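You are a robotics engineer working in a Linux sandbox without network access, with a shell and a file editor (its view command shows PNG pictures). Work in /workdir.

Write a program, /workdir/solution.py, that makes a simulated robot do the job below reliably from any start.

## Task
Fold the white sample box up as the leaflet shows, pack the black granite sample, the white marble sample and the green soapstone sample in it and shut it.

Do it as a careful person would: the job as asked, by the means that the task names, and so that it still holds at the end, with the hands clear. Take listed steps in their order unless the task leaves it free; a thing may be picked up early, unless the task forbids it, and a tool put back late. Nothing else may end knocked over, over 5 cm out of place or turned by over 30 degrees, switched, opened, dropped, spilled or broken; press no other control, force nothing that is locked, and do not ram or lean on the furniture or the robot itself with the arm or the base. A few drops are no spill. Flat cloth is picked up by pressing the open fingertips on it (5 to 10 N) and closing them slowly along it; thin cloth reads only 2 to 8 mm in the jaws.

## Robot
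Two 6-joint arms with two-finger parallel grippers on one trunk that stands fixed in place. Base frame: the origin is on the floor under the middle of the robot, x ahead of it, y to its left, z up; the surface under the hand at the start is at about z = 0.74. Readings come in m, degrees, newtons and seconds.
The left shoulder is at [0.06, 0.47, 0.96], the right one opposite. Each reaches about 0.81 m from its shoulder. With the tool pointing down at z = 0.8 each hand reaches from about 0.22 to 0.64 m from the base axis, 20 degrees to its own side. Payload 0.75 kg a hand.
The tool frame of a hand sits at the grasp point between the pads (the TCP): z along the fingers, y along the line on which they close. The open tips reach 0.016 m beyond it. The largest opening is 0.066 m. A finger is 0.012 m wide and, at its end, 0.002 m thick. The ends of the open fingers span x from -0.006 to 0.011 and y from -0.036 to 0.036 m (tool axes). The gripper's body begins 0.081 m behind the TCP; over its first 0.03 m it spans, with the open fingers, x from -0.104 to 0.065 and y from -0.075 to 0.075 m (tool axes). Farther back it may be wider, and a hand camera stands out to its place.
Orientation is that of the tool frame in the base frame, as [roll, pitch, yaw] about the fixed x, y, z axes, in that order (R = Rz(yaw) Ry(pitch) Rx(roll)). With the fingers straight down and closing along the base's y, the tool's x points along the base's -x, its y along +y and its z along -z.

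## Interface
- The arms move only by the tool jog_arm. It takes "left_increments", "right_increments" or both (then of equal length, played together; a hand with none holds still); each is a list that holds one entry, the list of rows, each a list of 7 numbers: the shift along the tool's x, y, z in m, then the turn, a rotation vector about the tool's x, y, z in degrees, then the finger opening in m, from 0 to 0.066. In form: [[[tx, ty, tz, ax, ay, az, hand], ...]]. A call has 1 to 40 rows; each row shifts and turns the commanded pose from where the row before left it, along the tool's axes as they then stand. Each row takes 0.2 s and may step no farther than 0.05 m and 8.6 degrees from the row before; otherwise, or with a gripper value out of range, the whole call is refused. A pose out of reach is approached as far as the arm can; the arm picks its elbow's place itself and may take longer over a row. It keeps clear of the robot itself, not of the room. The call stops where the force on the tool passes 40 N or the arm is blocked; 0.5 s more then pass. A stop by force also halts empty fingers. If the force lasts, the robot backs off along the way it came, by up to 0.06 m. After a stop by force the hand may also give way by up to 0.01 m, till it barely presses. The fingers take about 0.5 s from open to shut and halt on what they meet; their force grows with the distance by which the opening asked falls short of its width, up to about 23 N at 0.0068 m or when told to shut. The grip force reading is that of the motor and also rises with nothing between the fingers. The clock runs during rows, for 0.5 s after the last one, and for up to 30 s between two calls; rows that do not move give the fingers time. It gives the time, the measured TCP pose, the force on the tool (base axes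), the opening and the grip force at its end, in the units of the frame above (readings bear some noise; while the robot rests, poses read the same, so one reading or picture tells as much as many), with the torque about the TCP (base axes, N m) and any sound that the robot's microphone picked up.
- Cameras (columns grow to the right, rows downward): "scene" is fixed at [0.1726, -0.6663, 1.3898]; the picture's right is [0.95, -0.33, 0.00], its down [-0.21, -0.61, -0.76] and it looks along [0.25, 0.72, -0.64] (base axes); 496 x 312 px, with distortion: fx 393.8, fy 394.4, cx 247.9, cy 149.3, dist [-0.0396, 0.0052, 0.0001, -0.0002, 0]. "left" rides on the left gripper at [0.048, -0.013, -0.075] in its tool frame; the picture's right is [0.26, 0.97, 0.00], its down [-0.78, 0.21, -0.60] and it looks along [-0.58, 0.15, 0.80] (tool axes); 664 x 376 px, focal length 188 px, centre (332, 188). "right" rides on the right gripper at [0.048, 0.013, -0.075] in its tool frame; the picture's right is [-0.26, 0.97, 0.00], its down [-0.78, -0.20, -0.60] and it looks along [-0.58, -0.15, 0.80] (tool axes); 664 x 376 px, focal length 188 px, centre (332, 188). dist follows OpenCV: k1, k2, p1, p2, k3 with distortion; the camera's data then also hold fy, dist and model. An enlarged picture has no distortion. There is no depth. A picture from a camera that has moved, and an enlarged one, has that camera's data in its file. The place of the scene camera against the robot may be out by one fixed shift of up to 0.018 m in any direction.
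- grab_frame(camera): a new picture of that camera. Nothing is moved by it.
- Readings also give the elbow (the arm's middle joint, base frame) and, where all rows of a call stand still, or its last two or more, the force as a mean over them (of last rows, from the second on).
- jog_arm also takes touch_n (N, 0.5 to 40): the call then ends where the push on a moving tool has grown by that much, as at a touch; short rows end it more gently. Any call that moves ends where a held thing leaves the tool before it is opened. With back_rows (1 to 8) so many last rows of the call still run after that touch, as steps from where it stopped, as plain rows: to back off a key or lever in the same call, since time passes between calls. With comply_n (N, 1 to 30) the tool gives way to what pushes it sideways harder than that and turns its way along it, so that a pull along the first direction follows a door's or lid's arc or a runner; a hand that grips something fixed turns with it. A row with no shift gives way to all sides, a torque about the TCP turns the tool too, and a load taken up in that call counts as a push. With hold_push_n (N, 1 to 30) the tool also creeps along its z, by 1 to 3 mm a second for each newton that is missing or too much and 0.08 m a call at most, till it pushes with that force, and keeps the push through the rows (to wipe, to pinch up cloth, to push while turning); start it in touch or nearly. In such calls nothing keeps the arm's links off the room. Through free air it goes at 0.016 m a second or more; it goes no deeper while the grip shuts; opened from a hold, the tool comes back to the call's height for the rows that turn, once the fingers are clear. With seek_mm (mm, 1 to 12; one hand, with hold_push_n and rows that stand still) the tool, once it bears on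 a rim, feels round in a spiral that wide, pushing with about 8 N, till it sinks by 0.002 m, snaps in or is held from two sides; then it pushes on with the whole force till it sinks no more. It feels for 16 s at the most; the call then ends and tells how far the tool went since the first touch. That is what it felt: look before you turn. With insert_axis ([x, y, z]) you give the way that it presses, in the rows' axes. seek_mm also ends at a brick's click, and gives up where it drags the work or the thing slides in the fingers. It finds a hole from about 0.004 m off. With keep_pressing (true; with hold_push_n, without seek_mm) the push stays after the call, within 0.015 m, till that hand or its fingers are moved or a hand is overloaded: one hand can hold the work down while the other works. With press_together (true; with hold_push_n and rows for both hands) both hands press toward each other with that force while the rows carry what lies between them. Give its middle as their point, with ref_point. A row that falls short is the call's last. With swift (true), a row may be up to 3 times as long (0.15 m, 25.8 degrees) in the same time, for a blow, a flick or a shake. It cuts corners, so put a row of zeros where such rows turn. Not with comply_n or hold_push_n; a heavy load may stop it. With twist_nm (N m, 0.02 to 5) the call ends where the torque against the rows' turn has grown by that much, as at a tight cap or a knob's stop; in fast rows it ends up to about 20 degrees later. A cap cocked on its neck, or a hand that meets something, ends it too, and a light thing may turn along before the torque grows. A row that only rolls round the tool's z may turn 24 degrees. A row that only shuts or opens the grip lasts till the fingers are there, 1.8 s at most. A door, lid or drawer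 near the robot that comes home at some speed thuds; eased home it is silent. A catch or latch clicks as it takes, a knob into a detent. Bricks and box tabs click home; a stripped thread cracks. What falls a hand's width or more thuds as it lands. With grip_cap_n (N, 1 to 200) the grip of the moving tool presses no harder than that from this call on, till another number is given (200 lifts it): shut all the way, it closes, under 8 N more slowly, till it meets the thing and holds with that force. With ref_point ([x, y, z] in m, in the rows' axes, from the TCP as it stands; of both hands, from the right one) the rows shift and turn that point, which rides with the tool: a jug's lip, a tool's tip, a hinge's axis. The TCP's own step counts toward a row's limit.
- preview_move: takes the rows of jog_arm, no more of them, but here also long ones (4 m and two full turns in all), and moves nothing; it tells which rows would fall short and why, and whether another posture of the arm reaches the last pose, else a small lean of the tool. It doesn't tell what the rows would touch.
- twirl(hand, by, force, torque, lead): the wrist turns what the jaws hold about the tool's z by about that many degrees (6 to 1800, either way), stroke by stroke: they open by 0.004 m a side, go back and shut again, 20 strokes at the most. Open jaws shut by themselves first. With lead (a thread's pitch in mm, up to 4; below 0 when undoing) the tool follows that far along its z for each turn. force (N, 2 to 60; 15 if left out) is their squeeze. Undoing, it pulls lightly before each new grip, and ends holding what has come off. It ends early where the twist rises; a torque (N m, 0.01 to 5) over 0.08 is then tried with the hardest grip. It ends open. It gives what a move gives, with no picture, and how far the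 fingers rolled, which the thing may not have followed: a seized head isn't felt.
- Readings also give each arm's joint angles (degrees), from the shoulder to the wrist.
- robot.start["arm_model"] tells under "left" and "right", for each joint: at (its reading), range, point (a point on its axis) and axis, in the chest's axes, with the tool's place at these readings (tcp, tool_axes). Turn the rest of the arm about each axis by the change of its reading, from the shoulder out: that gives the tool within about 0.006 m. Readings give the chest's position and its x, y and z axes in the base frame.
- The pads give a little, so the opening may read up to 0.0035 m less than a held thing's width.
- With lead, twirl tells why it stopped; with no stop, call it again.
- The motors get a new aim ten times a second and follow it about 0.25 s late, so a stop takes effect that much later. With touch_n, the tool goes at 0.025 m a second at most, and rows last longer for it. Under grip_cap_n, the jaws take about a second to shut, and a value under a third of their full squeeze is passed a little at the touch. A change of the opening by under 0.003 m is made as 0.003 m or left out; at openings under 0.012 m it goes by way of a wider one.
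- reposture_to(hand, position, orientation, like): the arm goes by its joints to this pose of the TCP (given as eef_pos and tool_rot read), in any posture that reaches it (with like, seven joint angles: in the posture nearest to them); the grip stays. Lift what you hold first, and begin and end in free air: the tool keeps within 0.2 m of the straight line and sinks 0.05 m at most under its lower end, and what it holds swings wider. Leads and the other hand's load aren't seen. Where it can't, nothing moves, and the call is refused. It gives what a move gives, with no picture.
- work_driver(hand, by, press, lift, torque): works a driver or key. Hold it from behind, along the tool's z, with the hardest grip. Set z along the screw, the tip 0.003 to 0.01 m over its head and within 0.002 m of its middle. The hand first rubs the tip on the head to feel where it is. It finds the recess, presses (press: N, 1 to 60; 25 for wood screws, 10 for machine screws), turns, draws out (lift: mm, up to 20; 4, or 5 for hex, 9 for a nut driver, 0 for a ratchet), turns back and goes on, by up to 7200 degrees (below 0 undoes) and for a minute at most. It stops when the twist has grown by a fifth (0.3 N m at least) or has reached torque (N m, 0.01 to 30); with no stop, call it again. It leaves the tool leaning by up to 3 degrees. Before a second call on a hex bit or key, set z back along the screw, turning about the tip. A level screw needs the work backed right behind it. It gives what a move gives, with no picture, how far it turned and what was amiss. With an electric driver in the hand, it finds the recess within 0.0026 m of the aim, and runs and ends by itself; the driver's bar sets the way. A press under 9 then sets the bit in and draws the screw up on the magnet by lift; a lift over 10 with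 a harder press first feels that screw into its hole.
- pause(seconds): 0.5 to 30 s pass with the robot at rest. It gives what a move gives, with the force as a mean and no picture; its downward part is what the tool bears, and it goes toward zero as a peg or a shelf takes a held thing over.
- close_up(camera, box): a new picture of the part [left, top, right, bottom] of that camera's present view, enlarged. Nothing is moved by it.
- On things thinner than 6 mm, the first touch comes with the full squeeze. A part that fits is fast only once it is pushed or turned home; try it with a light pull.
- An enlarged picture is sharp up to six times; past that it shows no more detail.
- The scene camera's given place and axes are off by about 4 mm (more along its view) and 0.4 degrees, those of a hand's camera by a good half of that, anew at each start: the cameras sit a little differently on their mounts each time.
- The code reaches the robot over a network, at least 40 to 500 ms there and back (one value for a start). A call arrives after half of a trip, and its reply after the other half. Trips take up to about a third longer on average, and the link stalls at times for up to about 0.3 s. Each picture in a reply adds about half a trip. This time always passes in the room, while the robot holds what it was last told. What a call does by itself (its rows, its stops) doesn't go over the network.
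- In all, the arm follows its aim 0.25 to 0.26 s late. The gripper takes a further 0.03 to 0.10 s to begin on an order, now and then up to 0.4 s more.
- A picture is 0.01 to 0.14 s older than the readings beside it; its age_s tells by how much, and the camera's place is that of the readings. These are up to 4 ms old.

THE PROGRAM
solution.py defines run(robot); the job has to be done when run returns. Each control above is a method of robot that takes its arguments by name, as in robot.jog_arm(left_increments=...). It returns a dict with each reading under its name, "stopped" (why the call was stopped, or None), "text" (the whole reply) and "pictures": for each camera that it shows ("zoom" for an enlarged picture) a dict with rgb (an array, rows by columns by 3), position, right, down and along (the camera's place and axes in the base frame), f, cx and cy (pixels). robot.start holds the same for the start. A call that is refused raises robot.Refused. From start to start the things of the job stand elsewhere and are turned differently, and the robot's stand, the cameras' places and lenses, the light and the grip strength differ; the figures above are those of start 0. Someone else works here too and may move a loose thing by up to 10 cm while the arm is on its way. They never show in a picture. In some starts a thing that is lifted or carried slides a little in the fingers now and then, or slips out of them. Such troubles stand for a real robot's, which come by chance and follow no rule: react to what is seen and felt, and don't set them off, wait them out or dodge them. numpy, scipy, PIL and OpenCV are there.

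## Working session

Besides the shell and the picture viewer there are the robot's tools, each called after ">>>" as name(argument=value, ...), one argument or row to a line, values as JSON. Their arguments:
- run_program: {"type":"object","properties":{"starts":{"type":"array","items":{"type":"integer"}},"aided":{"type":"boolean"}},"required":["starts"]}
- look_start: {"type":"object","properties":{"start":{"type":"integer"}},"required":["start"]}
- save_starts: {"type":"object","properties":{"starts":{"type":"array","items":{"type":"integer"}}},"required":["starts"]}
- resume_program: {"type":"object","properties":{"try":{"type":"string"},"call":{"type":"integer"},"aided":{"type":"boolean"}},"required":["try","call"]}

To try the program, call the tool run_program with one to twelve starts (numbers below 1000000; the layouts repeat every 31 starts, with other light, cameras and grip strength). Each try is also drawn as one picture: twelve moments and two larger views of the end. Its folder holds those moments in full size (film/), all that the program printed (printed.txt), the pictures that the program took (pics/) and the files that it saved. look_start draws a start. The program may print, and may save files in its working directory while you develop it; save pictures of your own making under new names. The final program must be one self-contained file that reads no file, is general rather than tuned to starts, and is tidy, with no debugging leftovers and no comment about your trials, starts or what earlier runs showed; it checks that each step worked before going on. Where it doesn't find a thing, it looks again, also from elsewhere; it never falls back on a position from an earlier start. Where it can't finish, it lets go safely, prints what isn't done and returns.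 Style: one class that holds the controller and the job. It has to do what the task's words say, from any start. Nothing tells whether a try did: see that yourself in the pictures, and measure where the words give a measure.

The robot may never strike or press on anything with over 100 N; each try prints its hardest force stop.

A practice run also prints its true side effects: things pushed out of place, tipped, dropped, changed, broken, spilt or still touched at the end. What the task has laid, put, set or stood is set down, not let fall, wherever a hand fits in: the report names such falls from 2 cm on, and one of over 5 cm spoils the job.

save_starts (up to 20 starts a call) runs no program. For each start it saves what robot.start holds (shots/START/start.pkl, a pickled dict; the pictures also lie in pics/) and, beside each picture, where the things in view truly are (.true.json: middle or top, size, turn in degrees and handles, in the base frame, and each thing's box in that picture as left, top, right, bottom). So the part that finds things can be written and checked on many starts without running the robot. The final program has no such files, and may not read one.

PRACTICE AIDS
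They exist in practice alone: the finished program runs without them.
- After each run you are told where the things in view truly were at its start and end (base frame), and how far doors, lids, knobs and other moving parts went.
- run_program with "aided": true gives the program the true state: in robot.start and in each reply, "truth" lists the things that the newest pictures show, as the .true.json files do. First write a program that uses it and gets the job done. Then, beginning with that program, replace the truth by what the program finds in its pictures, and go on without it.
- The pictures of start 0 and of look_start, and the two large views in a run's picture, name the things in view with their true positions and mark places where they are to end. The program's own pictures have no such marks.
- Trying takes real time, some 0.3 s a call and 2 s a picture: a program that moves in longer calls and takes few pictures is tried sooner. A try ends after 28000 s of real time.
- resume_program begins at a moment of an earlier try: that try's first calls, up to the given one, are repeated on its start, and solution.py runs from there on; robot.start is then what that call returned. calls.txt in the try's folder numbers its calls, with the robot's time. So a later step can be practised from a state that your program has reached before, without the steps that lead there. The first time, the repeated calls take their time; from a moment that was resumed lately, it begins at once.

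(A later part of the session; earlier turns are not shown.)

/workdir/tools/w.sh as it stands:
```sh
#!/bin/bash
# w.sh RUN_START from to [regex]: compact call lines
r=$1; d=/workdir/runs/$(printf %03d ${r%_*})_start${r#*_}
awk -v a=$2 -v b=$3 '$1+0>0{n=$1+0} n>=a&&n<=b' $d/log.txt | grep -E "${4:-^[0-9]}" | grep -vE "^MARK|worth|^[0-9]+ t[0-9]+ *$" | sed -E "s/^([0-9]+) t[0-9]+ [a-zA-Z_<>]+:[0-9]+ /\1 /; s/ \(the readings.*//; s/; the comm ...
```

```bash
cd /workdir; cat src/35_look.py; sed -n 1,260p src/40_fold.py
```

```text
    # ---------------------------------------------------------------- looking

    def viewpoint(self, hand, targets, faces, obstacles, unlike):
        """A pose in which a hand's camera sees most of some points, past its own fingers and the other arm.

        faces tell for each point from where it is best seen, and by their length how much it counts.
        """
        weights = np.linalg.norm(faces, axis=1) / np.linalg.norm(faces, axis=1).sum()
        steps = np.arange(-0.12, 0.121, 0.06)
        floor = max(TABLE, obstacles[:, 2].max(initial=0) - 0.06)
        eyes = np.array(list(itertools.product(steps, steps, (0.19, 0.24, 0.3))))
        eyes += np.r_[(weights @ targets)[:2], floor]
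        sights, blockers = targets - eyes[:, None], self.others(hand) - eyes[:, None]
        distance, along = np.linalg.norm(sights, axis=-1), unit(sights) @ blockers.transpose(0, 2, 1)
        aside = np.sum(blockers ** 2, -1)[:, None] - along ** 2
        blocked = (along > 0) & (along < distance[..., None]) & (aside < 0.02 ** 2)
        facing = np.interp(-np.sum(unit(sights) * unit(faces), -1), (-0.5, -0.1, 0.1, 0.45), (0.8, 0.2, 0.2, 1))
        worth = weights * ~blocked.any(2) * np.minimum(1, np.sqrt(0.22 / distance)) * facing
        axes, mount, blind = self.attitudes(45, 15), self.mount(hand), self.blind[hand]
        poses = self.poses_at(eyes[:, None], axes, mount[:3, 3])
        q, slack = self.readings_for(hand, poses)
        at_eye, at_axes = np.nonzero(slack > 6 * DEG)
        local = sights[at_eye].astype("f4") @ (axes @ mount[:3, :3]).astype("f4")[at_axes]
        focal, centre = 0.53 * blind.shape[0], np.array(blind.shape[::-1]) / 2
        pixels = local[..., :2] / np.maximum(local[..., 2:], 5 * MM) * focal + centre
        clear = sample((~blind).view("u1"), pixels, cv2.BORDER_CONSTANT)
        poses, q = poses[at_eye, at_axes], q[at_eye, at_axes]
        merit = np.sum(worth[at_eye] * clear, 1)
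        merit -= 0.02 * np.abs(q - self.goal[hand]).sum(1) + 0.1 * (1 + poses[:, 2, 2])
        for pose in unlike:
            merit -= 0.3 * (np.linalg.norm(poses[:, :3, 3] - pose[:3, 3], axis=1) < 0.1)
            merit -= 0.3 * (poses[:, :3, 0] @ pose[:3, 0] > 0.6)
        for part in np.array_split(np.argsort(-merit), 1 + len(merit) // 400):
            free = self.room(hand, poses[part], OPEN, (), np.vstack([obstacles, self.others(hand)])) > 8 * MM
            if free.any():
                return poses[part[free.argmax()]]
        raise Trouble(f"the {hand} hand has no room to look from")

    def look_over(self, hand, targets, faces, obstacles, seen_from):
        """Takes a picture of some points from a place other than those in seen_from, and adds the place to these."""
        other = OTHER[hand]
        busy = self.holding is not None and self.holding[0] == other or self.holds_stone(other)
        if not busy and np.linalg.norm(self.tool(other)[:2, 3] - targets[:, :2].mean(0)) < 0.2:
            self.park(other)
        seen_from.append(self.viewpoint(hand, targets, faces, obstacles, seen_from))
        self.travel(hand, seen_from[-1], OPEN)
        return self.take(hand)

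    def confirm(self, view, guess=None, widest=28, least=0):
        """Corrects the estimate by a picture, provided that the picture shows the box as it is thought to be.

        Returns None if it does not, and otherwise the panels that are not quite where they were looked for.
        """
        state, cov = self.state.copy(), self.cov.copy()
        shows, fitting = self.observe(view, guess, widest)
        if np.count_nonzero(shows & fitting) < max(least, 0.6 * np.count_nonzero(shows) - 6):
            self.state, self.cov = state, cov
            return None
        self.take_contents_along()
        shown, fitted = (np.bincount(self.edges[0][which], minlength=len(NAMES)) for which in (shows, shows & fitting))
        return [name for k, name in enumerate(NAMES) if name in self.loose() and fitted[k] < 0.5 * shown[k] - 4]

    def locked(self):
        """The panels that the tabs hold fast, with their angles."""
        return LOCKED if self.clicks >= 2 else {}

    def loose(self):
        """The panels that have been bent and are not locked, with their angles."""
        return {name: self.fold(name) for name in NAMES if abs(self.fold(name)) > 4 and name not in self.locked()}

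    def fit_box(self, view, outcomes, places=None, strict=True):
        """Searches a picture for the box and refines what is found. Tells whether the result fits the picture."""
        state, cov = self.state.copy(), self.cov.copy()
        for last in (False, True):
            place, folds = self.search_box(view, outcomes, places)
            log("   found", place / (MM, MM, DEG), {n: round(a) for n, a in folds.items()})
            for name, angle in folds.items():
                self.expect(name, angle, 3)
            shift = place - self.state[BOX_AT:BOX_AT + 3]
            if places is not None:
                self.doubt_box(np.linalg.norm(shift[:2]), shift[2])
            guess = self.state.copy()
            guess[BOX_AT:BOX_AT + 3] = place
            amiss = self.confirm(view, guess, 12, least=50)
            log("   amiss", amiss)
            if amiss == [] or amiss and last and not strict:
                return True
            self.state, self.cov = state.copy(), cov.copy()
            loose = {name: self.fold(name) for name in amiss or self.loose() if name not in ("top", "inner")}
            outcomes = [{**loose, **folds} for folds in outcomes]
        return False

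    def survey(self, hand, *outcomes, moved=False, seen_from=None):
        """Looks at the box from above and brings its place and its folds up to date.

        outcomes give the folds that a stroke has changed, with the angles that it may have left them at.
        """
        outcomes = [{name: folds[name] for name in folds if name not in self.locked()} for folds in outcomes] or [{}]
        seen_from = [] if seen_from is None else seen_from
        for name in self.loose():
            self.cov[(FOLD_AT + NAMES.index(name),) * 2] += (1.5 * DEG) ** 2
        for name, angle in {**outcomes[0], **self.locked()}.items():
            self.expect(name, angle, 10 if name in outcomes[0] else 0.3)
        self.doubt_box(3 * MM, 1 * DEG)
        for attempt in range(6):
            poses = self.panel_poses()
            parts = [carry(poses[name], np.c_[PANELS[name][3], np.zeros(len(PANELS[name][3]))] * MM) for name in NAMES]
            faces = [poses[name][:3, 2] * (1 + 12 * (name in outcomes[0]) / (len(outcomes[0]) or 1)) / len(part)
                     for name, part in zip(NAMES, parts) for _ in part]
            obstacles = np.vstack([self.card_points(folds) for folds in outcomes])
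            view = self.look_over(hand, np.vstack(parts), np.array(faces), obstacles, seen_from)
            around = np.array(list(itertools.product(range(-2, 3), repeat=3))) * (0.05, 0.05, 15 * DEG)
            if not moved and self.fit_box(view, outcomes, strict=attempt == 0):
                return
            if self.fit_box(view, outcomes, self.state[BOX_AT:BOX_AT + 3] + around, strict=attempt == 0):
                return
            if attempt:
                self.let_go()
            if attempt % 2 and not self.holds_stone(OTHER[hand]):
                hand = OTHER[hand]
        raise Trouble("the box cannot be made out")

    @contextlib.contextmanager
    def stroke_by(self, hand, *outcomes):
        """Frames a stroke: whether it runs to its end or is stopped, a look then tells which outcome it had."""
        outcomes, before = list(outcomes), {name: self.fold(name) for name in outcomes[0]}
        try:
            yield outcomes
        except Upset:
            log("UPSET in stroke")
            self.free_hands()
            outcomes.append(before)
        self.survey(hand, *outcomes)

    def spot_stone(self, view, name, reach=None):
        """Brings a stone's pose up to date from a picture. Tells whether the picture shows it.

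        With a reach, it is sought only so far from where it is thought to be.
        """
        last = self.stones.get(name)
        pose = self.search_stone(view, name, *(() if reach is None else (last[:3, 3], reach)))
        if pose is not None:
            reversed_ends = last is not None and pose[:3, 0] @ last[:3, 0] <= 0
            self.stones[name] = pose @ frame(turn(EZ * np.pi * reversed_ends))
        return pose is not None

    def find_stone(self, name):
        """Looks for a stone, first about where it was last seen and then all over the table."""
        known, seen_from = name in self.stones, []
        spots = [(0.42, 0.35), (0.42, -0.3), (0.42, 0.05), (0.55, 0.42), (0.32, 0.45), (0.52, -0.4), (0.32, -0.4)]
        spots = sorted(spots, key=lambda spot: spot[1] > -0.1) if name == "green" else spots
        self.let_go()
        for x, y in ([self.stones[name][:2, 3]] * 3 if known else []) + spots:
            patch = np.array(list(itertools.product(*[np.linspace(-0.1, 0.1, 5)] * 2, [0.0]))) + (x, y, TABLE)
            view = self.look_over("left" if y > 0.05 else "right", patch, 0 * patch + EZ, self.card_points(), seen_from)
            self.confirm(view)
            if self.spot_stone(view, name) or known and self.spot_stone(view, name, 0.06):
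                return
        raise Trouble(f"the {STONES[name]} is nowhere to be seen")

    def find_everything(self):
        """Finds the blank, the leaflet and the stones, and learns where the hands and their cameras truly are."""
        for hand in HANDS:
            self.adjust(self.prepare(hand, self.robot.start["pictures"][hand]), self.finger_points,
                        self.measure_fingers, (14, 8, 4, 3))
        places = np.array(list(itertools.product(np.arange(0.28, 0.55, 0.06), np.arange(-0.14, 0.3, 0.06),
                                                 np.arange(0, 360, 20) * DEG)))
        for lookouts in (dict(right=(0.3, -0.08), left=(0.32, 0.3)), dict(right=(0.36, -0.25), left=(0.34, 0.12)),
                         dict(left=(0.36, 0.4), right=(0.38, 0.05))):
            for hand, (x, y) in lookouts.items():
                self.travel(hand, frame(turn(EY * 12 * DEG) @ DOWN, (x, y, 1.03)), OPEN)
            views = [self.take(hand) for hand in sorted(HANDS, key=lambda h: abs(lookouts[h][1] - 0.05))]
            for k, (spread, value) in enumerate(zip((0.3, 0.3, 5), (0.4, 0.05, np.pi))):
                self.doubt(BOX_AT + k, spread, value)
            for k, value in enumerate(self.search_box(views[0], places=places)[0]):
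                self.doubt(BOX_AT + k, (0.05, 0.05, 0.2)[k], value)
            if self.confirm(views[0], widest=40, least=100) is not None:
                self.confirm(views[1], widest=40)
                break
        else:
            raise Trouble("the blank is nowhere to be seen")

        def find_others():
            self.leaflet = self.search_leaflet(views)
            for name in STONES:
                any(self.spot_stone(view, name)
                    for view in sorted(views, key=lambda v: (v["hand"] == "left") == (name == "green")))

        find_others()
        for hand in HANDS:
            seen_from = []
            for _ in range(2):
                self.survey(hand, seen_from=seen_from)
        find_others()
        for name in STONES:
            if name not in self.stones:
                self.find_stone(name)
        self.first_x = self.state[BOX_AT]

    # ---------------------------------------------------------------- strokes: one hand folds, the other holds
    #
    # A stroke is a dict. ways: many ways to make it, each a row of tool poses. cost: how awkward each way is.
    # gaps, folds, pushes: the opening, the card's folds and the force along it. touched: the panels it works on.
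    # holds: points of the box at which the other hand may hold it down. hands: the hands that may make it.
    # held: over so many poses the other hand is at the box already. fixed: so many poses do not move with the box.

    def crease(self, name, folds=None):
        """A frame in a panel, on its crease: x toward the free edge, z off the inner face."""
        _, pivot, axis = PANELS[name][:3]
        axis = np.r_[axis, 0.0]
        return self.panel_poses(folds)[name] @ frame(np.c_[np.cross(EZ, axis), -axis, EZ],
                                                     np.r_[np.array(pivot) * MM, CARD / 2])

    def reach(self, hand, ways):
        """The room that the arm's joints and the fixed things leave for each of many ways."""
        q, room = self.readings_for(hand, ways)
        room = 0.2 * (room.min(-1) - 2 * DEG) - (np.abs(np.diff(q, axis=-2)).max((-2, -1)) > 90 * DEG)
        alive = room > -8 * MM
        room[alive] = np.minimum(room[alive], self.open_room(ways[alive]).min(-1))
        return room

    def among_card(self, room, stroke, far=()):
        """Lowers the room of each of a stroke's ways to what the card, the stones and some far points leave."""
        stations = zip(np.swapaxes(stroke["ways"], 0, 1), stroke["gaps"], stroke["folds"])
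        for k, (poses, gap, folds) in enumerate(stations):
            self.narrow(room, poses, gap, self.card_points(folds, stroke["touched"]), 2.5 * MM)
            self.narrow(room, poses, gap, self.card_points(folds), 2.5 * MM, 0.07)
            self.narrow(room, poses, gap, far if k < stroke.get("held", 0) else (), 15 * MM)
        return room

    def rate(self, hand, stroke):
        """The clearance of each of a stroke's ways for this hand."""
        far = self.others(hand) if stroke.get("held") else ()
        return self.among_card(self.reach(hand, stroke["ways"]), stroke, far)

    def prospects(self, stroke, shifts, also_here=False):
        """How well a stroke could be made after each of many shifts of the blank: from 0 (not at all) to 1."""
        stones, self.stones = self.stones, {name: self.stones[name] for name in self.packed}
        clear = self.among_card(np.minimum(self.table_room(stroke["ways"]).min(1), AMPLE), stroke)
        self.stones = stones
        keep = np.flatnonzero(clear > 0)
        keep = keep[np.argsort(stroke["cost"][keep] - clear[keep])[:400]]
        samples = np.linspace(stroke.get("fixed", 0), len(stroke["gaps"]) - 1, 5).round().astype(int)
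        ways = stroke["ways"][keep][:, samples].astype("f4")
        cost, worth = stroke["cost"][keep] - stroke["cost"].min(), np.zeros(len(shifts))
        for hand in stroke.get("hands", HANDS):
            most = clear[keep]
            if "fixed" in stroke or also_here:
                most = np.minimum(most, self.reach(hand, stroke["ways"][keep, :stroke.get("fixed")]))
            for part in np.array_split(np.arange(len(shifts)), 1 + len(shifts) // 40):
                room = np.minimum(self.reach(hand, shifts[part, None, None].astype("f4") @ ways), most)
                value = (room > 0) * np.clip(0.6 + (room - 0.5 * cost) / (2.5 * AMPLE), 0.3, 1)
                worth[part] = np.maximum(worth[part], value.max(1, initial=0))
        return worth

    def supposing(self, folds, build, *arguments):
        """A stroke as it would be with some folds at other angles."""
        state = self.state.copy()
        self.state[[FOLD_AT + NAMES.index(name) for name in folds]] = np.array(list(folds.values())) * DEG
        stroke, self.state = build(*arguments), state
        return dict(stroke, folds=[{**folds, **own} for own in stroke["folds"]])

    def station(self, strokes, needed=1):
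        """Slides the box to where so many of the first of these strokes, and most of the others, are easy."""
        here = self.state[BOX_AT:BOX_AT + 3]
        facing = np.pi * np.round(here[2] / np.pi)
        grid = np.stack(np.meshgrid(np.arange(0.32, 0.49, 0.02), np.arange(-0.05, 0.21, 0.05),
                                    facing + np.arange(-35, 36, 7) * DEG, indexing="ij"), -1)
        places = np.vstack([grid.reshape(-1, 3), here])
        shifts = np.array([flat_frame(*place) for place in places]) @ np.linalg.inv(self.box())
        poses = self.panel_poses()
        card = np.vstack([carry(poses[name], self.skin[name][::2]) for name in NAMES])
        card = card @ shifts[:, :3, :3].transpose(0, 2, 1) + shifts[:, None, :3, 3]
        grips = [self.prospects(self.clamp_stroke(name), shifts, True) for name in self.handles()]
        carried = np.max(grips + [np.zeros(len(shifts))], 0) > 0.5
        distance = np.linalg.norm((places - here) * (1, 1, 0.25), axis=1)
        merit = np.where(carried, -0.2 - distance, -1.2 - 8 * distance)
        merit[-1] = 0
        for place in self.cramped:
            merit -= 9 * (np.abs(places - place) < (0.025, 0.04, 8 * DEG)).all(1)
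        merit -= 9 * (self.leaflet_distance(card).min(1) < 15 * MM)
        merit -= 9 * (places[:, 0] < min(self.first_x, 0.38) - 0.01)
        for name in self.stones.keys() - self.packed.keys():
            apart = (np.abs(carry(np.linalg.inv(self.stones[name]), card)[..., :2]) - STONE[:2] / 2).max(2).min(1)
            merit -= 0.5 * np.clip(1 - apart / 0.03, 0, 2)
        for k, stroke in enumerate(strokes):
            worth = self.prospects(stroke, shifts)
            spread = uniform_filter(worth[:-1].reshape(grid.shape[:-1]), (3, 1, 3), mode="nearest").ravel()
            merit += np.r_[(worth[:-1] + 2 * spread) / 3, worth[-1]] - 5 * (worth == 0) * (k < needed)
            log("   worth here %.2f, best %.2f" % (worth[-1], worth.max()))
        best = merit.argmax()
        log("  station", here / (MM, MM, DEG), places[best] / (MM, MM, DEG), "%.2f %.2f" % (merit[-1], merit[best]))
        if merit[best] < -4:
            raise Trouble("there is no place on the table where the hands can work on the box")
        if best < len(places) - 1 and carried[best]:
            self.slide(self.handles()[np.argmax([grip[best] for grip in grips])], places[best])
        elif best < len(places) - 1:
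            self.drag(places[best])

    def handles(self):
        """The walls by which the box can be taken."""
        return [name for name in ("sideL", "sideR") if self.fold(name) > 55] + ["front"] * bool(self.fold("front") > 80)

    def slide(self, name, place):
        """Takes the box by a wall and slides it to a new place."""
        there = flat_frame(*place)

        def build():
            stroke, here = self.clamp_stroke(name), self.box()
            low = np.linalg.inv(here) @ stroke["ways"][:, -1]
            onward = [between(here, there, share) @ low for share in (0.25, 0.5, 0.75, 1)]
            onward = np.stack(onward + [raised(onward[-1], 0.06)], 1)
            return dict(stroke, ways=np.concatenate([stroke["ways"], onward], 1))

        self.let_go()
        hand, poses, stroke = self.set_up(build, settled=True)
        other, swept = OTHER[hand], self.card_points_at(there)
        if self.room(other, self.tool(other)[None], OPEN, (), swept, reach=False)[0] < 0.03:
            self.park(other)
        self.move(hand, poses[1:3], 0.012, free=True)
        self.move(hand, [poses[2]] * 4, gap=np.linspace(0.7 * stroke["gaps"][0], 0, 4))
        self.move(hand, poses[3:7], 0.012)
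        self.set_gap(hand, 0.8 * stroke["gaps"][0])
        self.move(hand, poses[7], 0.015)
        self.state[BOX_AT:BOX_AT + 3] = place
        self.take_contents_along()
        self.doubt_box(4 * MM, 2 * DEG)
        self.survey(hand, {name: max(self.fold(name), 85)}, moved=True)

    def card_points_at(self, there):
        """Points on the standing panels, as the box is now and on its way to another place."""
        here = self.box()
        return np.vstack([carry(between(here, there, share) @ np.linalg.inv(here), self.card_points()[::3])
                          for share in (0, 0.5, 1)])

    def choose(self, stroke):
        """The best hand and way for a stroke, the pose in which the other hand holds the card, and the clearance."""
        ranked = []
        for hand in stroke.get("hands", HANDS):
            room = self.rate(hand, stroke)
            merit = np.minimum(room, AMPLE) - stroke["cost"] - 0.02 * (room < 0)
            merit -= self.whim * self.dice.random(len(room))
            merit -= 0.3 * MM * np.abs(self.readings_for(hand, stroke["ways"][:, 0])[0][:, 5] - self.goal[hand][5])
            ranked += [(merit[k], room[k], hand, k) for k in np.argsort(-merit)[:20:4]]
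        ranked.sort(reverse=True)
        if not stroke.get("holds") or ranked[0][1] < -8 * MM:
            return ranked[0][2], ranked[0][3], None, ranked[0][1]
        axes = self.attitudes(48, 12)
        poses = np.concatenate([self.poses_at(self.spot(*(point + (3,))[:3]), axes) for point in stroke["holds"]])
        under = ("front", "top", "inner") * (len(stroke["holds"][0]) > 2)
        near = thinned(np.vstack([self.card_points(folds, under) for folds in stroke["folds"]]), 5 * MM)
        options, best = {}, None
        for merit, room, hand, k in ranked:
            if best is not None and merit + AMPLE < best[0] + 1.5 * MM:
                break
            holder = OTHER[hand]
            if holder not in options:
                holds = poses if self.holding is None or self.holding[0] != holder else np.r_[[self.holding[1]], poses]
                cost = 4 * MM * (1 + holds[:, 2, 2]) + self.whim * self.dice.random(len(holds))
                cost += 0.4 * MM * np.abs(self.readings_for(holder, holds)[0][:, 5] - self.goal[holder][5])
                cost[:len(holds) - len(poses)] = -2 * MM
                free = self.room(holder, holds, 0.0, near)
                keep = np.argsort(cost - np.minimum(free, AMPLE))[:max(1, (free > -2 * MM).sum())]
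                options[holder] = holds[keep], cost[keep], free[keep]
            holds, cost, free = options[holder]
            swept = np.vstack([self.arm_points(hand, pose, gap)
                               for pose, gap in zip(stroke["ways"][k], stroke["gaps"])])
            swept = thinned(swept, 12 * MM)
            for part in np.array_split(np.arange(len(holds)), 1 + len(holds) // 150):
                clear = np.minimum(free[part], self.room(holder, holds[part], 0.0, (), swept, reach=False))
                total = merit + np.minimum(clear, AMPLE) - cost[part] - 0.02 * (clear < 0)
                if best is None or total.max() > best[0]:
                    best = total.max(), hand, k, holds[part][total.argmax()], min(room, clear[total.argmax()])
                if clear.max() >= min(AMPLE, free[part].min()):
                    break
        return best[1:]

    def drag(self, place):
        """Draws the flat blank toward a new place, with one hand pressing on its base and one on its lid."""
        self.let_go()
        x, y, yaw = place + np.clip((place - self.state[BOX_AT:BOX_AT + 3]) / 2, -DRAG_LEAD, DRAG_LEAD)
        here, there = self.box(), flat_frame(x, y, yaw)
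        axes, near, paths, swept = self.attitudes(48, 12), self.card_points(), {}, ()
        lid_hand = "left" if here[1, 1] > 0 else "right"
        for hand, point in ((OTHER[lid_hand], (0, -25, 3)), (lid_hand, (0, 185, 3))):
            ways = np.stack([between(here, there, share) @ np.linalg.inv(here) @ self.poses_at(self.spot(*point), axes)
                             for share in np.linspace(0, 1, 4)], 1)
            room = np.min([self.room(hand, ways[:, 0], 0.0, near, swept)]
                          + [self.room(hand, ways[:, k], 0.0) for k in (1, 2, 3)], 0)
            q = self.readings_for(hand, ways)[0]
            cost = 4 * MM * (1 + ways[:, 0, 2, 2]) + 0.4 * MM * np.abs(q[:, 0, 5] - self.goal[hand][5])
            k = np.argmax(np.minimum(room, AMPLE) - cost - (np.ptp(q[..., 5], axis=1) > np.pi))
            if room[k] < 0:
                raise Trouble("the hands cannot reach to slide the blank")
            paths[hand], swept = ways[k], self.arm_points(hand, ways[k, 0], 0.0)
        for hand, path in paths.items():
            self.make_way(hand, raised(path[0], 15 * MM), 0.0)
            self.travel(hand, raised(path[0], 15 * MM), 0.0)
        pushes = {hand: 4 * unit(path[-1, :3, 3] - path[0, :3, 3]) - 14 * EZ for hand, path in paths.items()}
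        self.move_both({h: [raised(p[0], 2 * MM), p[0]] for h, p in paths.items()}, 0.005,
                       pushes=dict.fromkeys(HANDS, [0 * EZ, -14 * EZ]))
        length = max(np.linalg.norm(path[-1, :3, 3] - path[0, :3, 3]) for path in paths.values())
        shares = np.linspace(0, 1, 3 + int(length / 0.008))[1:]
        self.move_both({h: [between(here, there, share) @ np.linalg.inv(here) @ p[0] for share in shares]
                        for h, p in paths.items()}, 1.0, pushes=pushes)
        self.move_both({h: [p[-1], raised(p[-1], 0.04)] for h, p in paths.items()}, 0.012)
        self.state[BOX_AT:BOX_AT + 3] = x, y, yaw
        self.doubt_box(30 * MM, 10 * DEG)
        self.survey(OTHER[lid_hand], moved=True)

    def hold_down(self, hand, poses, ramp):
        """Presses a hand down to hold the card, and eases off what its force exceeds the need."""
        self.move(hand, poses, 0.005, push=np.outer(ramp, -HOLD_DOWN * EZ))
        self.holding, excess = (hand, poses[-1]), np.linalg.norm(self.force(hand)) - HOLD_DOWN
        if excess > 5:
            self.move(hand, poses[-1], push=-(HOLD_DOWN - min(excess - 3, 10)) * EZ)

    def let_go(self):
        """Lifts the hand that holds the card down."""
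        if self.holding is not None:
            (hand, pose), self.holding = self.holding, None
            if self.grips(hand):
                self.move(hand, [raised(pose, 3 * MM)] * 2)
                self.set_gap(hand, 0.05)
            self.move(hand, [pose, raised(pose, 0.06)], 0.015)

    def park(self, hand):
        """Takes a hand out of the way, to its own side."""
        if self.holding is not None and self.holding[0] == hand:
            self.let_go()
        self.travel(hand, frame(DOWN, (0.33, -0.33 * MIRROR[hand], 0.97)), insist=False)

    def make_way(self, hand, pose, gap):
        """Parks the other hand if it is where this one has to go."""
        poses = np.reshape([pose, raised(pose, 0.06)], (-1, 4, 4))
        if self.room(hand, poses, gap, (), self.others(hand), reach=False).min() < 0:
            self.park(OTHER[hand])

    def set_up(self, build, settled=False, stone=None):
        """Places both hands for a stroke and looks from there. Returns the hand, its poses and the stroke.

        settled forbids to move the box for it; stone is one that the look has to show where it is thought to be.
        """
        doubts = 0
        for _ in range(8):
            stroke = build()
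            hand, k, hold, room = self.choose(stroke)
            log("  choose", hand, k, "room %.1f" % (room / MM))
            least = -(2 + min(len(self.cramped), 3) + 3 * settled) * MM
            if room < least:
                self.cramped.append(self.state[BOX_AT:BOX_AT + 3].copy())
                if settled or "held" in stroke:
                    break
                self.station([stroke])
                continue
            holder, first, gap = OTHER[hand], stroke["ways"][k, 0], stroke["gaps"][0]
            if hold is None and "held" not in stroke:
                self.let_go()
```

```bash
cd /workdir; cat src/00_head.py; W=170 bash tools/w.sh 61_63 535 566
```

```text
"""Folds a roll-end mailer box from its flat blank, packs three stone samples in it and shuts it."""

import collections
import contextlib
import itertools

import cv2
import numpy as np
from scipy.ndimage import uniform_filter
from scipy.spatial import ConvexHull
from scipy.spatial.transform import Rotation

MM = 0.001
DEG = np.pi / 180
TABLE = 0.74
CARD = 3 * MM
STONE = np.array([75, 50, 18]) * MM
STONE_WEIGHT = 1.8
STONES = {"black": "black granite sample", "white": "white marble sample", "green": "green soapstone sample"}
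LEAFLET, LEAFLET_SLOPE = np.array([0.42, 0.297]), 63 * DEG
HANDS = ("left", "right")
OTHER = {"left": "right", "right": "left"}
EX, EY, EZ = np.eye(3)
DOWN = np.diag([-1.0, 1.0, -1.0])

# The arms: links, joint stiffness (N m / rad) and the half width of each joint's friction band.
MIRROR = {"left": -1.0, "right": 1.0}
UPPER_ARM, UPPER_ARM_BEND, FOREARM, WRIST_TO_TCP = 0.30585, 11.23 * DEG, 0.3, 0.1998
JOINTS = [0, 1, 3, 4, 5, 6]
STIFFNESS = np.array([72.0, 280.0, 230.0, 52.0, 52.0, 22.0])
FRICTION_BAND = np.array([0.3, 0.7, 0.45, 0.2, 0.15, 0.3]) * DEG
OPEN = 0.066
TIP = np.array([4.5, 0.0, 16.0]) * MM
MOUNT = {"left": ([47.7, -12.65, -75.0], [-31.16, -24.0, 72.44]),
         "right": ([47.7, 12.65, -75.0], [-25.68, -33.39, 100.79])}

# The shape of a hand in its tool frame, in mm: blocks by their corners, and a finger by its
# half width and its thickness at several distances from its end. The robot's own body is a slab,
# and walls may stand at the ends of the table.
HAND_BLOCKS = (((-20, -75, -106), (30, 75, -76)), ((30, -34, -95), (65, 34, -69)),
               ((-106, -22, -145), (-20, 22, -97)), ((-32, -36, -220), (36, 36, -100)))
FINGER = ((0, 5, 2), (20, 12, 10), (40, 19, 19), (58, 28, 25), (74, 30, 25))
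BODY_FRONT, BODY_TOP, TABLE_END = 0.185, 0.87, 0.63

# The blank in mm, lying flat: x along the box, y toward the lid. R is the side at +x, L the side at -x.
# Each panel: parent, a point of its crease, the crease's axis, its outline and which edges of that are not cut.
PANELS = {
    "base": (None, (0, 0), (1, 0), [(-111.5, -71.5), (111.5, -71.5), (111.5, 71.5), (-111.5, 71.5)], (0, 1, 2, 3)),
    "front": ("base", (0, -71.5), (-1, 0),
              [(-111.5, -71.5), (111.5, -71.5), (113, -76), (113, -116.5), (-113, -116.5), (-113, -76)], (0, 3)),
    "top": ("front", (0, -116.5), (-1, 0),
            [(-108.6, -116.5), (108.6, -116.5), (108.6, -123.4), (-108.6, -123.4)], (0, 2)),
    "inner": ("top", (0, -123.4), (-1, 0),
              [(-108.6, -123.4), (108.6, -123.4), (106, -166.5), (79, -166.5), (77, -169.5), (46, -169.5),
               (44, -166.5), (-44, -166.5), (-46, -169.5), (-77, -169.5), (-79, -166.5), (-106, -166.5)], (0,)),
    "back": ("base", (0, 71.5), (1, 0), [(-111.5, 71.5), (111.5, 71.5), (111.5, 116.6), (-111.5, 116.6)], (0, 2)),
    "lid": ("back", (0, 116.6), (1, 0),
            [(-107.3, 116.6), (107.3, 116.6), (107.3, 249.8), (-107.3, 249.8)], (0, 1, 2, 3)),
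    "flap": ("lid", (0, 249.8), (1, 0), [(-102.3, 249.8), (102.3, 249.8), (90.8, 286.3), (-90.8, 286.3)], (0,)),
}
for _end, _s in (("R", 1), ("L", -1)):
    for _name, _parent, _pivot, _axis, _outline, _uncut in (
            ("side", "base", (111.5, 0), (0, -_s),
             [(111.5, 68.2), (111.5, -68.2), (156.6, -68.2), (156.6, 68.2)], (0, 1, 3)),
            ("front ear", "side" + _end, (135, -68.2), (-1, 0),
             [(114.9, -68.2), (154.8, -68.2), (154.8, -105.5), (144.8, -126), (114.9, -126)], (0,)),
            ("back ear", "side" + _end, (135, 68.2), (1, 0),
             [(114.9, 68.2), (154.8, 68.2), (154.8, 100.5), (145, 119.5), (114.9, 119.5)], (0,)),
            ("wing", "lid", (107.3, 183), (0, -_s),
             [(107.3, 242.7), (107.3, 122.5), (114.5, 124), (120.3, 128), (127, 135), (135, 147), (143.7, 163),
              (143.7, 228)], (0,))):
        PANELS[_name + _end] = (_parent, (_s * _pivot[0], _pivot[1]), _axis,
                                [(_s * x, y) for x, y in _outline], _uncut)
NAMES = list(PANELS)
SIDES, WINGS = ("sideL", "sideR"), ("wingL", "wingR")
FRONT_EARS, BACK_EARS = ("front earR", "front earL"), ("back earL", "back earR")
WIDTH = {name: width * MM for name, width in (("sideR", 45.1), ("sideL", 45.1), ("front", 45.0), ("inner", 43.1),
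                                              ("wingR", 36.4), ("wingL", 36.4), ("flap", 36.5))}
ALONG = {"sideR": (0, 25, -25, 50, -50), "sideL": (0, 25, -25, 50, -50), "inner": (0, 22, -22, 92, -92),
         "wingR": (12, 32, -8), "wingL": (-12, -32, 8), "flap": (0, 35, -35, 70, -70)}
KIND = {name: name.rstrip("LR") for name in NAMES}
FOLD_RANGE = {"side": (0, 125), "front ear": (-80, 150), "back ear": (-80, 150), "front": (0, 95), "top": (0, 100),
              "inner": (0, 115), "back": (0, 95), "lid": (0, 105), "wing": (0, 130), "flap": (0, 130)}
LOCKED = {"front": 89.5, "top": 82, "inner": 97, **dict.fromkeys(SIDES + FRONT_EARS, 89.5)}
UNBENT, HALF_BENT = dict(front=47, top=4, inner=10), dict(front=50, top=40, inner=15)
SPRUNG, TUCKED = dict(front=50, top=52, inner=52), dict(front=89.5)
PINCH_PUSH, PINCH_BIAS, PINCH_GRIP = 23.0, 6.0, 15.0
OVERBEND = {"side": 169, "wing": 174, "flap": 135, "front ear": 158, "back ear": 146, "held ear": 178}
HOOK_DEPTH, HOOK_PUSH = 11 * MM, 5.0

# Strokes: the force that holds the card down, the roll and opening of a hooking hand, and a clearance that is ample.
HOLD_DOWN, HOOK_ROLL, HOOK_GAP, AMPLE = 22.0, -6.0, 0.045, 8 * MM
TUCK_ROLL, SLIDING_GRIP = 4.0, 17.0
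DRAG_LEAD = np.array([15 * MM, 15 * MM, 6 * DEG])
LID_AJAR, LID_LEVER = 67.0, 62 * MM
BERTHS, CARRY = (-62, 0, 62), 70 * MM
MOST_TRIES = 6
BENEFIT = 800     # square millimetres of card that the likeliest outcome of a stroke is credited with

# Where the estimated quantities lie in the state vector.
ARM_AT = {"left": 0, "right": 15}     # six joint offsets, camera shift, camera turn, shift of the stand
SHAKE_AT, BOX_AT, FOLD_AT = 30, 36, 39
STATE_SIZE = FOLD_AT + len(NAMES)

Route = collections.namedtuple("Route", "cost length room stops poses")


class Trouble(Exception):
    """A step cannot be done as things stand."""


class Upset(Trouble):
    """A stroke went wrong, but may be tried again after a new look."""


class Slip(Upset):
    """A move was stopped because what lay between the fingers has left them."""


def turn(vector):
    """The rotation matrix of a rotation vector."""
    return cv2.Rodrigues(np.array(vector, float))[0]


def turn_vector(matrix):
    """The rotation vector of a rotation matrix."""
    return Rotation.from_matrix(matrix).as_rotvec()


def frame(axes=np.eye(3), origin=(0, 0, 0)):
    """The 4 x 4 pose with these axes and this origin."""
    pose = np.eye(4)
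    pose[:3, :3], pose[:3, 3] = axes, origin
    return pose


def raised(poses, height):
    """Poses moved straight up."""
    poses = np.array(poses)
    poses[..., 2, 3] += height
    return poses


def carry(pose, points):
    """Points given in a frame, in that frame's parent."""
    return np.asarray(points) @ pose[:3, :3].T + pose[:3, 3]


def unit(vector):
    return np.asarray(vector, float) / (np.linalg.norm(vector, axis=-1, keepdims=True) + 1e-12)


def between(a, b, share):
    """The pose a share of the way from a to b."""
    return frame(a[:3, :3] @ turn(share * turn_vector(a[:3, :3].T @ b[:3, :3])),
                 a[:3, 3] + share * (b[:3, 3] - a[:3, 3]))


def cuboid(low, high):
    """The corners of a block."""
    return np.array(list(itertools.product(*zip(low, high))), float)


def thinned(points, size):
    """One of the points in each cell of a grid."""
    return points[np.unique(np.round(points / size), axis=0, return_index=True)[1]]


def flat_frame(x, y, yaw, z=TABLE):
    """An upright frame at a place on the table."""
    return frame(turn(EZ * yaw), (x, y, z))


def climb(score, start, steps, halvings):
    """A pattern search for the nearest summit of a function: its place and its height."""
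    best, top = np.array(start, float), score(start)
    for scale in 0.5 ** np.arange(halvings + 1):
        moved = True
        while moved:
            moved = False
            for step in scale * np.vstack([np.diag(steps), -np.diag(steps)]):
                value = score(best + step)
                if value > top:
                    best, top, moved = best + step, value, True
    return best, top


def sample(image, pixels, border=cv2.BORDER_REPLICATE):
    """An image's values at pixels that need not be whole."""
    return cv2.remap(image, pixels[..., 0].astype("f4"), pixels[..., 1].astype("f4"), cv2.INTER_LINEAR,
                     borderMode=border)


class Job:
    """The controller of both arms, the estimate of the box, and the steps of the job."""

    def __init__(self, robot):
        self.robot = robot
        start = robot.start
        self.shoulder = {h: np.array(start["arm_model"][h]["point"][1]) + start["chest position"] for h in HANDS}
        self.limits = np.array(start["arm_model"]["left"]["range"])[JOINTS] * DEG
        self.state = np.zeros(STATE_SIZE)
        arm = [1.5 * DEG] * 6 + [3 * MM] * 3 + [0.3 * DEG] * 3 + [1 * MM] * 3
        self.cov = np.diag(np.square(2 * arm + [0] * (STATE_SIZE - SHAKE_AT)))
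        self.joints, self.reply, self.clicks = {}, None, 0
        self.note(start)
        self.command = {h: self.read_pose(start, h) for h in HANDS}
        self.gap = {h: OPEN for h in HANDS}
        self.heading = {h: np.zeros(6) for h in HANDS}
        self.goal = {h: self.joints[h].copy() for h in HANDS}
        self.load = {h: np.zeros(6) for h in HANDS}
        self.band = {h: np.c_[np.zeros(6), FRICTION_BAND] for h in HANDS}
        self.band_cov = {h: np.array([np.diag([(0.4 * DEG) ** 2, (0.4 * w) ** 2]) for w in FRICTION_BAND])
                         for h in HANDS}
        self.seen_at = {h: self.joints[h].copy() for h in HANDS}
        self.edges, self.skin, self.corners = self.model_edges(), self.model_skin(), self.model_corners()
        corners = self.hand_corners(OPEN)
        corners = corners[corners[:, 2] < -0.02]
        self.hull = corners[ConvexHull(corners).vertices]
        self.wood = {h: self.wood_tint(start["pictures"][h]) for h in HANDS}
        self.blind = {h: self.finger_mask(self.prepare(h, start["pictures"][h])) for h in HANDS}
        self.leaflet, self.stones, self.packed = None, {}, {}
        self.holding, self.first_x, self.cramped = None, None, []
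        self.dice, self.whim = np.random.default_rng(0), 0.0

535 pack right 
536 carry_along R tip 61,3,33 miss -1,3,1 F -0,0,1 g49.3 
537 carry_along R tip 63,2,9 miss 0,4,0 F 4,13,9 g49.6 
538 set_gap R tip 63,3,5 miss -0,5,-4 F -2,-2,4 g54.2 sideR=89.0 box 379,50,173 
539 pack R tip 63,5,73 miss 0,7,-7 F 1,-0,-5 g54.5 
540 go 
541 travel R tip 12,390,215 miss -1,5,1 F -6,-4,0 g54.5 
542 travel L tip 39,-66,66 miss -1,2,3 F -1,1,3 g0.0 
543 hold_down L tip 39,-70,47 miss -1,-2,-1 F -3,4,25 g0.0 
544 travel R tip 2,270,56 miss 2,-6,0 F -1,-1,3 g40.3 feR=90.4 
545 set_up right 
546 lift_lid R tip 3,254,14 miss 3,-3,-1 F 4,3,5 g40.3 
547 lift_lid R tip 2,253,16 miss 2,-3,1 F 1,-1,0 g2.0 lid=1.6 flap=59.6 
548 lift_lid R tip 3,218,121 miss 3,0,-0 F 7,5,-4 g1.7 front=90.6 lid=10.2 flap=44.1 box 379,50,173 tilt3 
549 lift_lid R tip 3,128,186 miss 3,4,0 F 9,14,-4 g2.0 flap=26.8 box 380,50,173 tilt3 
550 set_gap R tip -1,129,188 miss -1,5,2 F 6,12,-3 g40.0 front=89.4 lid=8.9 flap=42.6 feR=89.6 box 380,50,173 
551 lift_lid R tip -3,123,232 miss -3,6,2 F 9,14,-4 g40.0 back=15.3 lid=-1.7 
552 travel R tip 23,146,176 miss 1,3,-2 F -7,-7,-1 g65.8 flap=44.2 
553 look_over right 
554 go 
555 let_go L tip 38,-73,103 miss 1,-4,-5 F 0,-0,-6 g0.0 
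556 travel L tip 41,-67,63 miss 1,1,0 F -2,2,4 g0.0 
557 hold_down L tip 40,-70,48 miss 0,-2,0 F 2,-1,28 g0.0 
558 hold_down L tip 40,-70,48 miss 0,-2,0 F 2,-3,26 g0.0 
559 travel R tip -7,270,30 miss -7,-6,16 F 0,1,-1 g0.0 front=90.5 lid=-3.1 flap=62.1 box 382,51,174 !! 34 (right hand): the force on the tool passed its limit at 40 N
560 travel R tip -0,266,79 miss 0,-6,3 F -5,-1,-6 g0.0 lid=-2.3 flap=44.7 
561 free_hands L tip 40,-70,48 miss -0,-2,0 F 6,-5,21 g0.0 front=89.4 
562 set_gap R tip 0,266,79 miss 1,-6,3 F -5,-2,-5 g0.0 
563 free_hands R tip 3,262,103 miss 2,-4,3 F 1,1,-7 g0.0 
564 set_gap L tip 40,-70,48 miss -0,-2,0 F 6,-4,22 g0.0 
565 free_hands L tip 44,-73,94 miss 4,-3,-6 F 0,0,-6 g0.0 
566 set_gap R tip 2,261,103 miss 2,-5,3 F 1,0,-6 g0.0 
```

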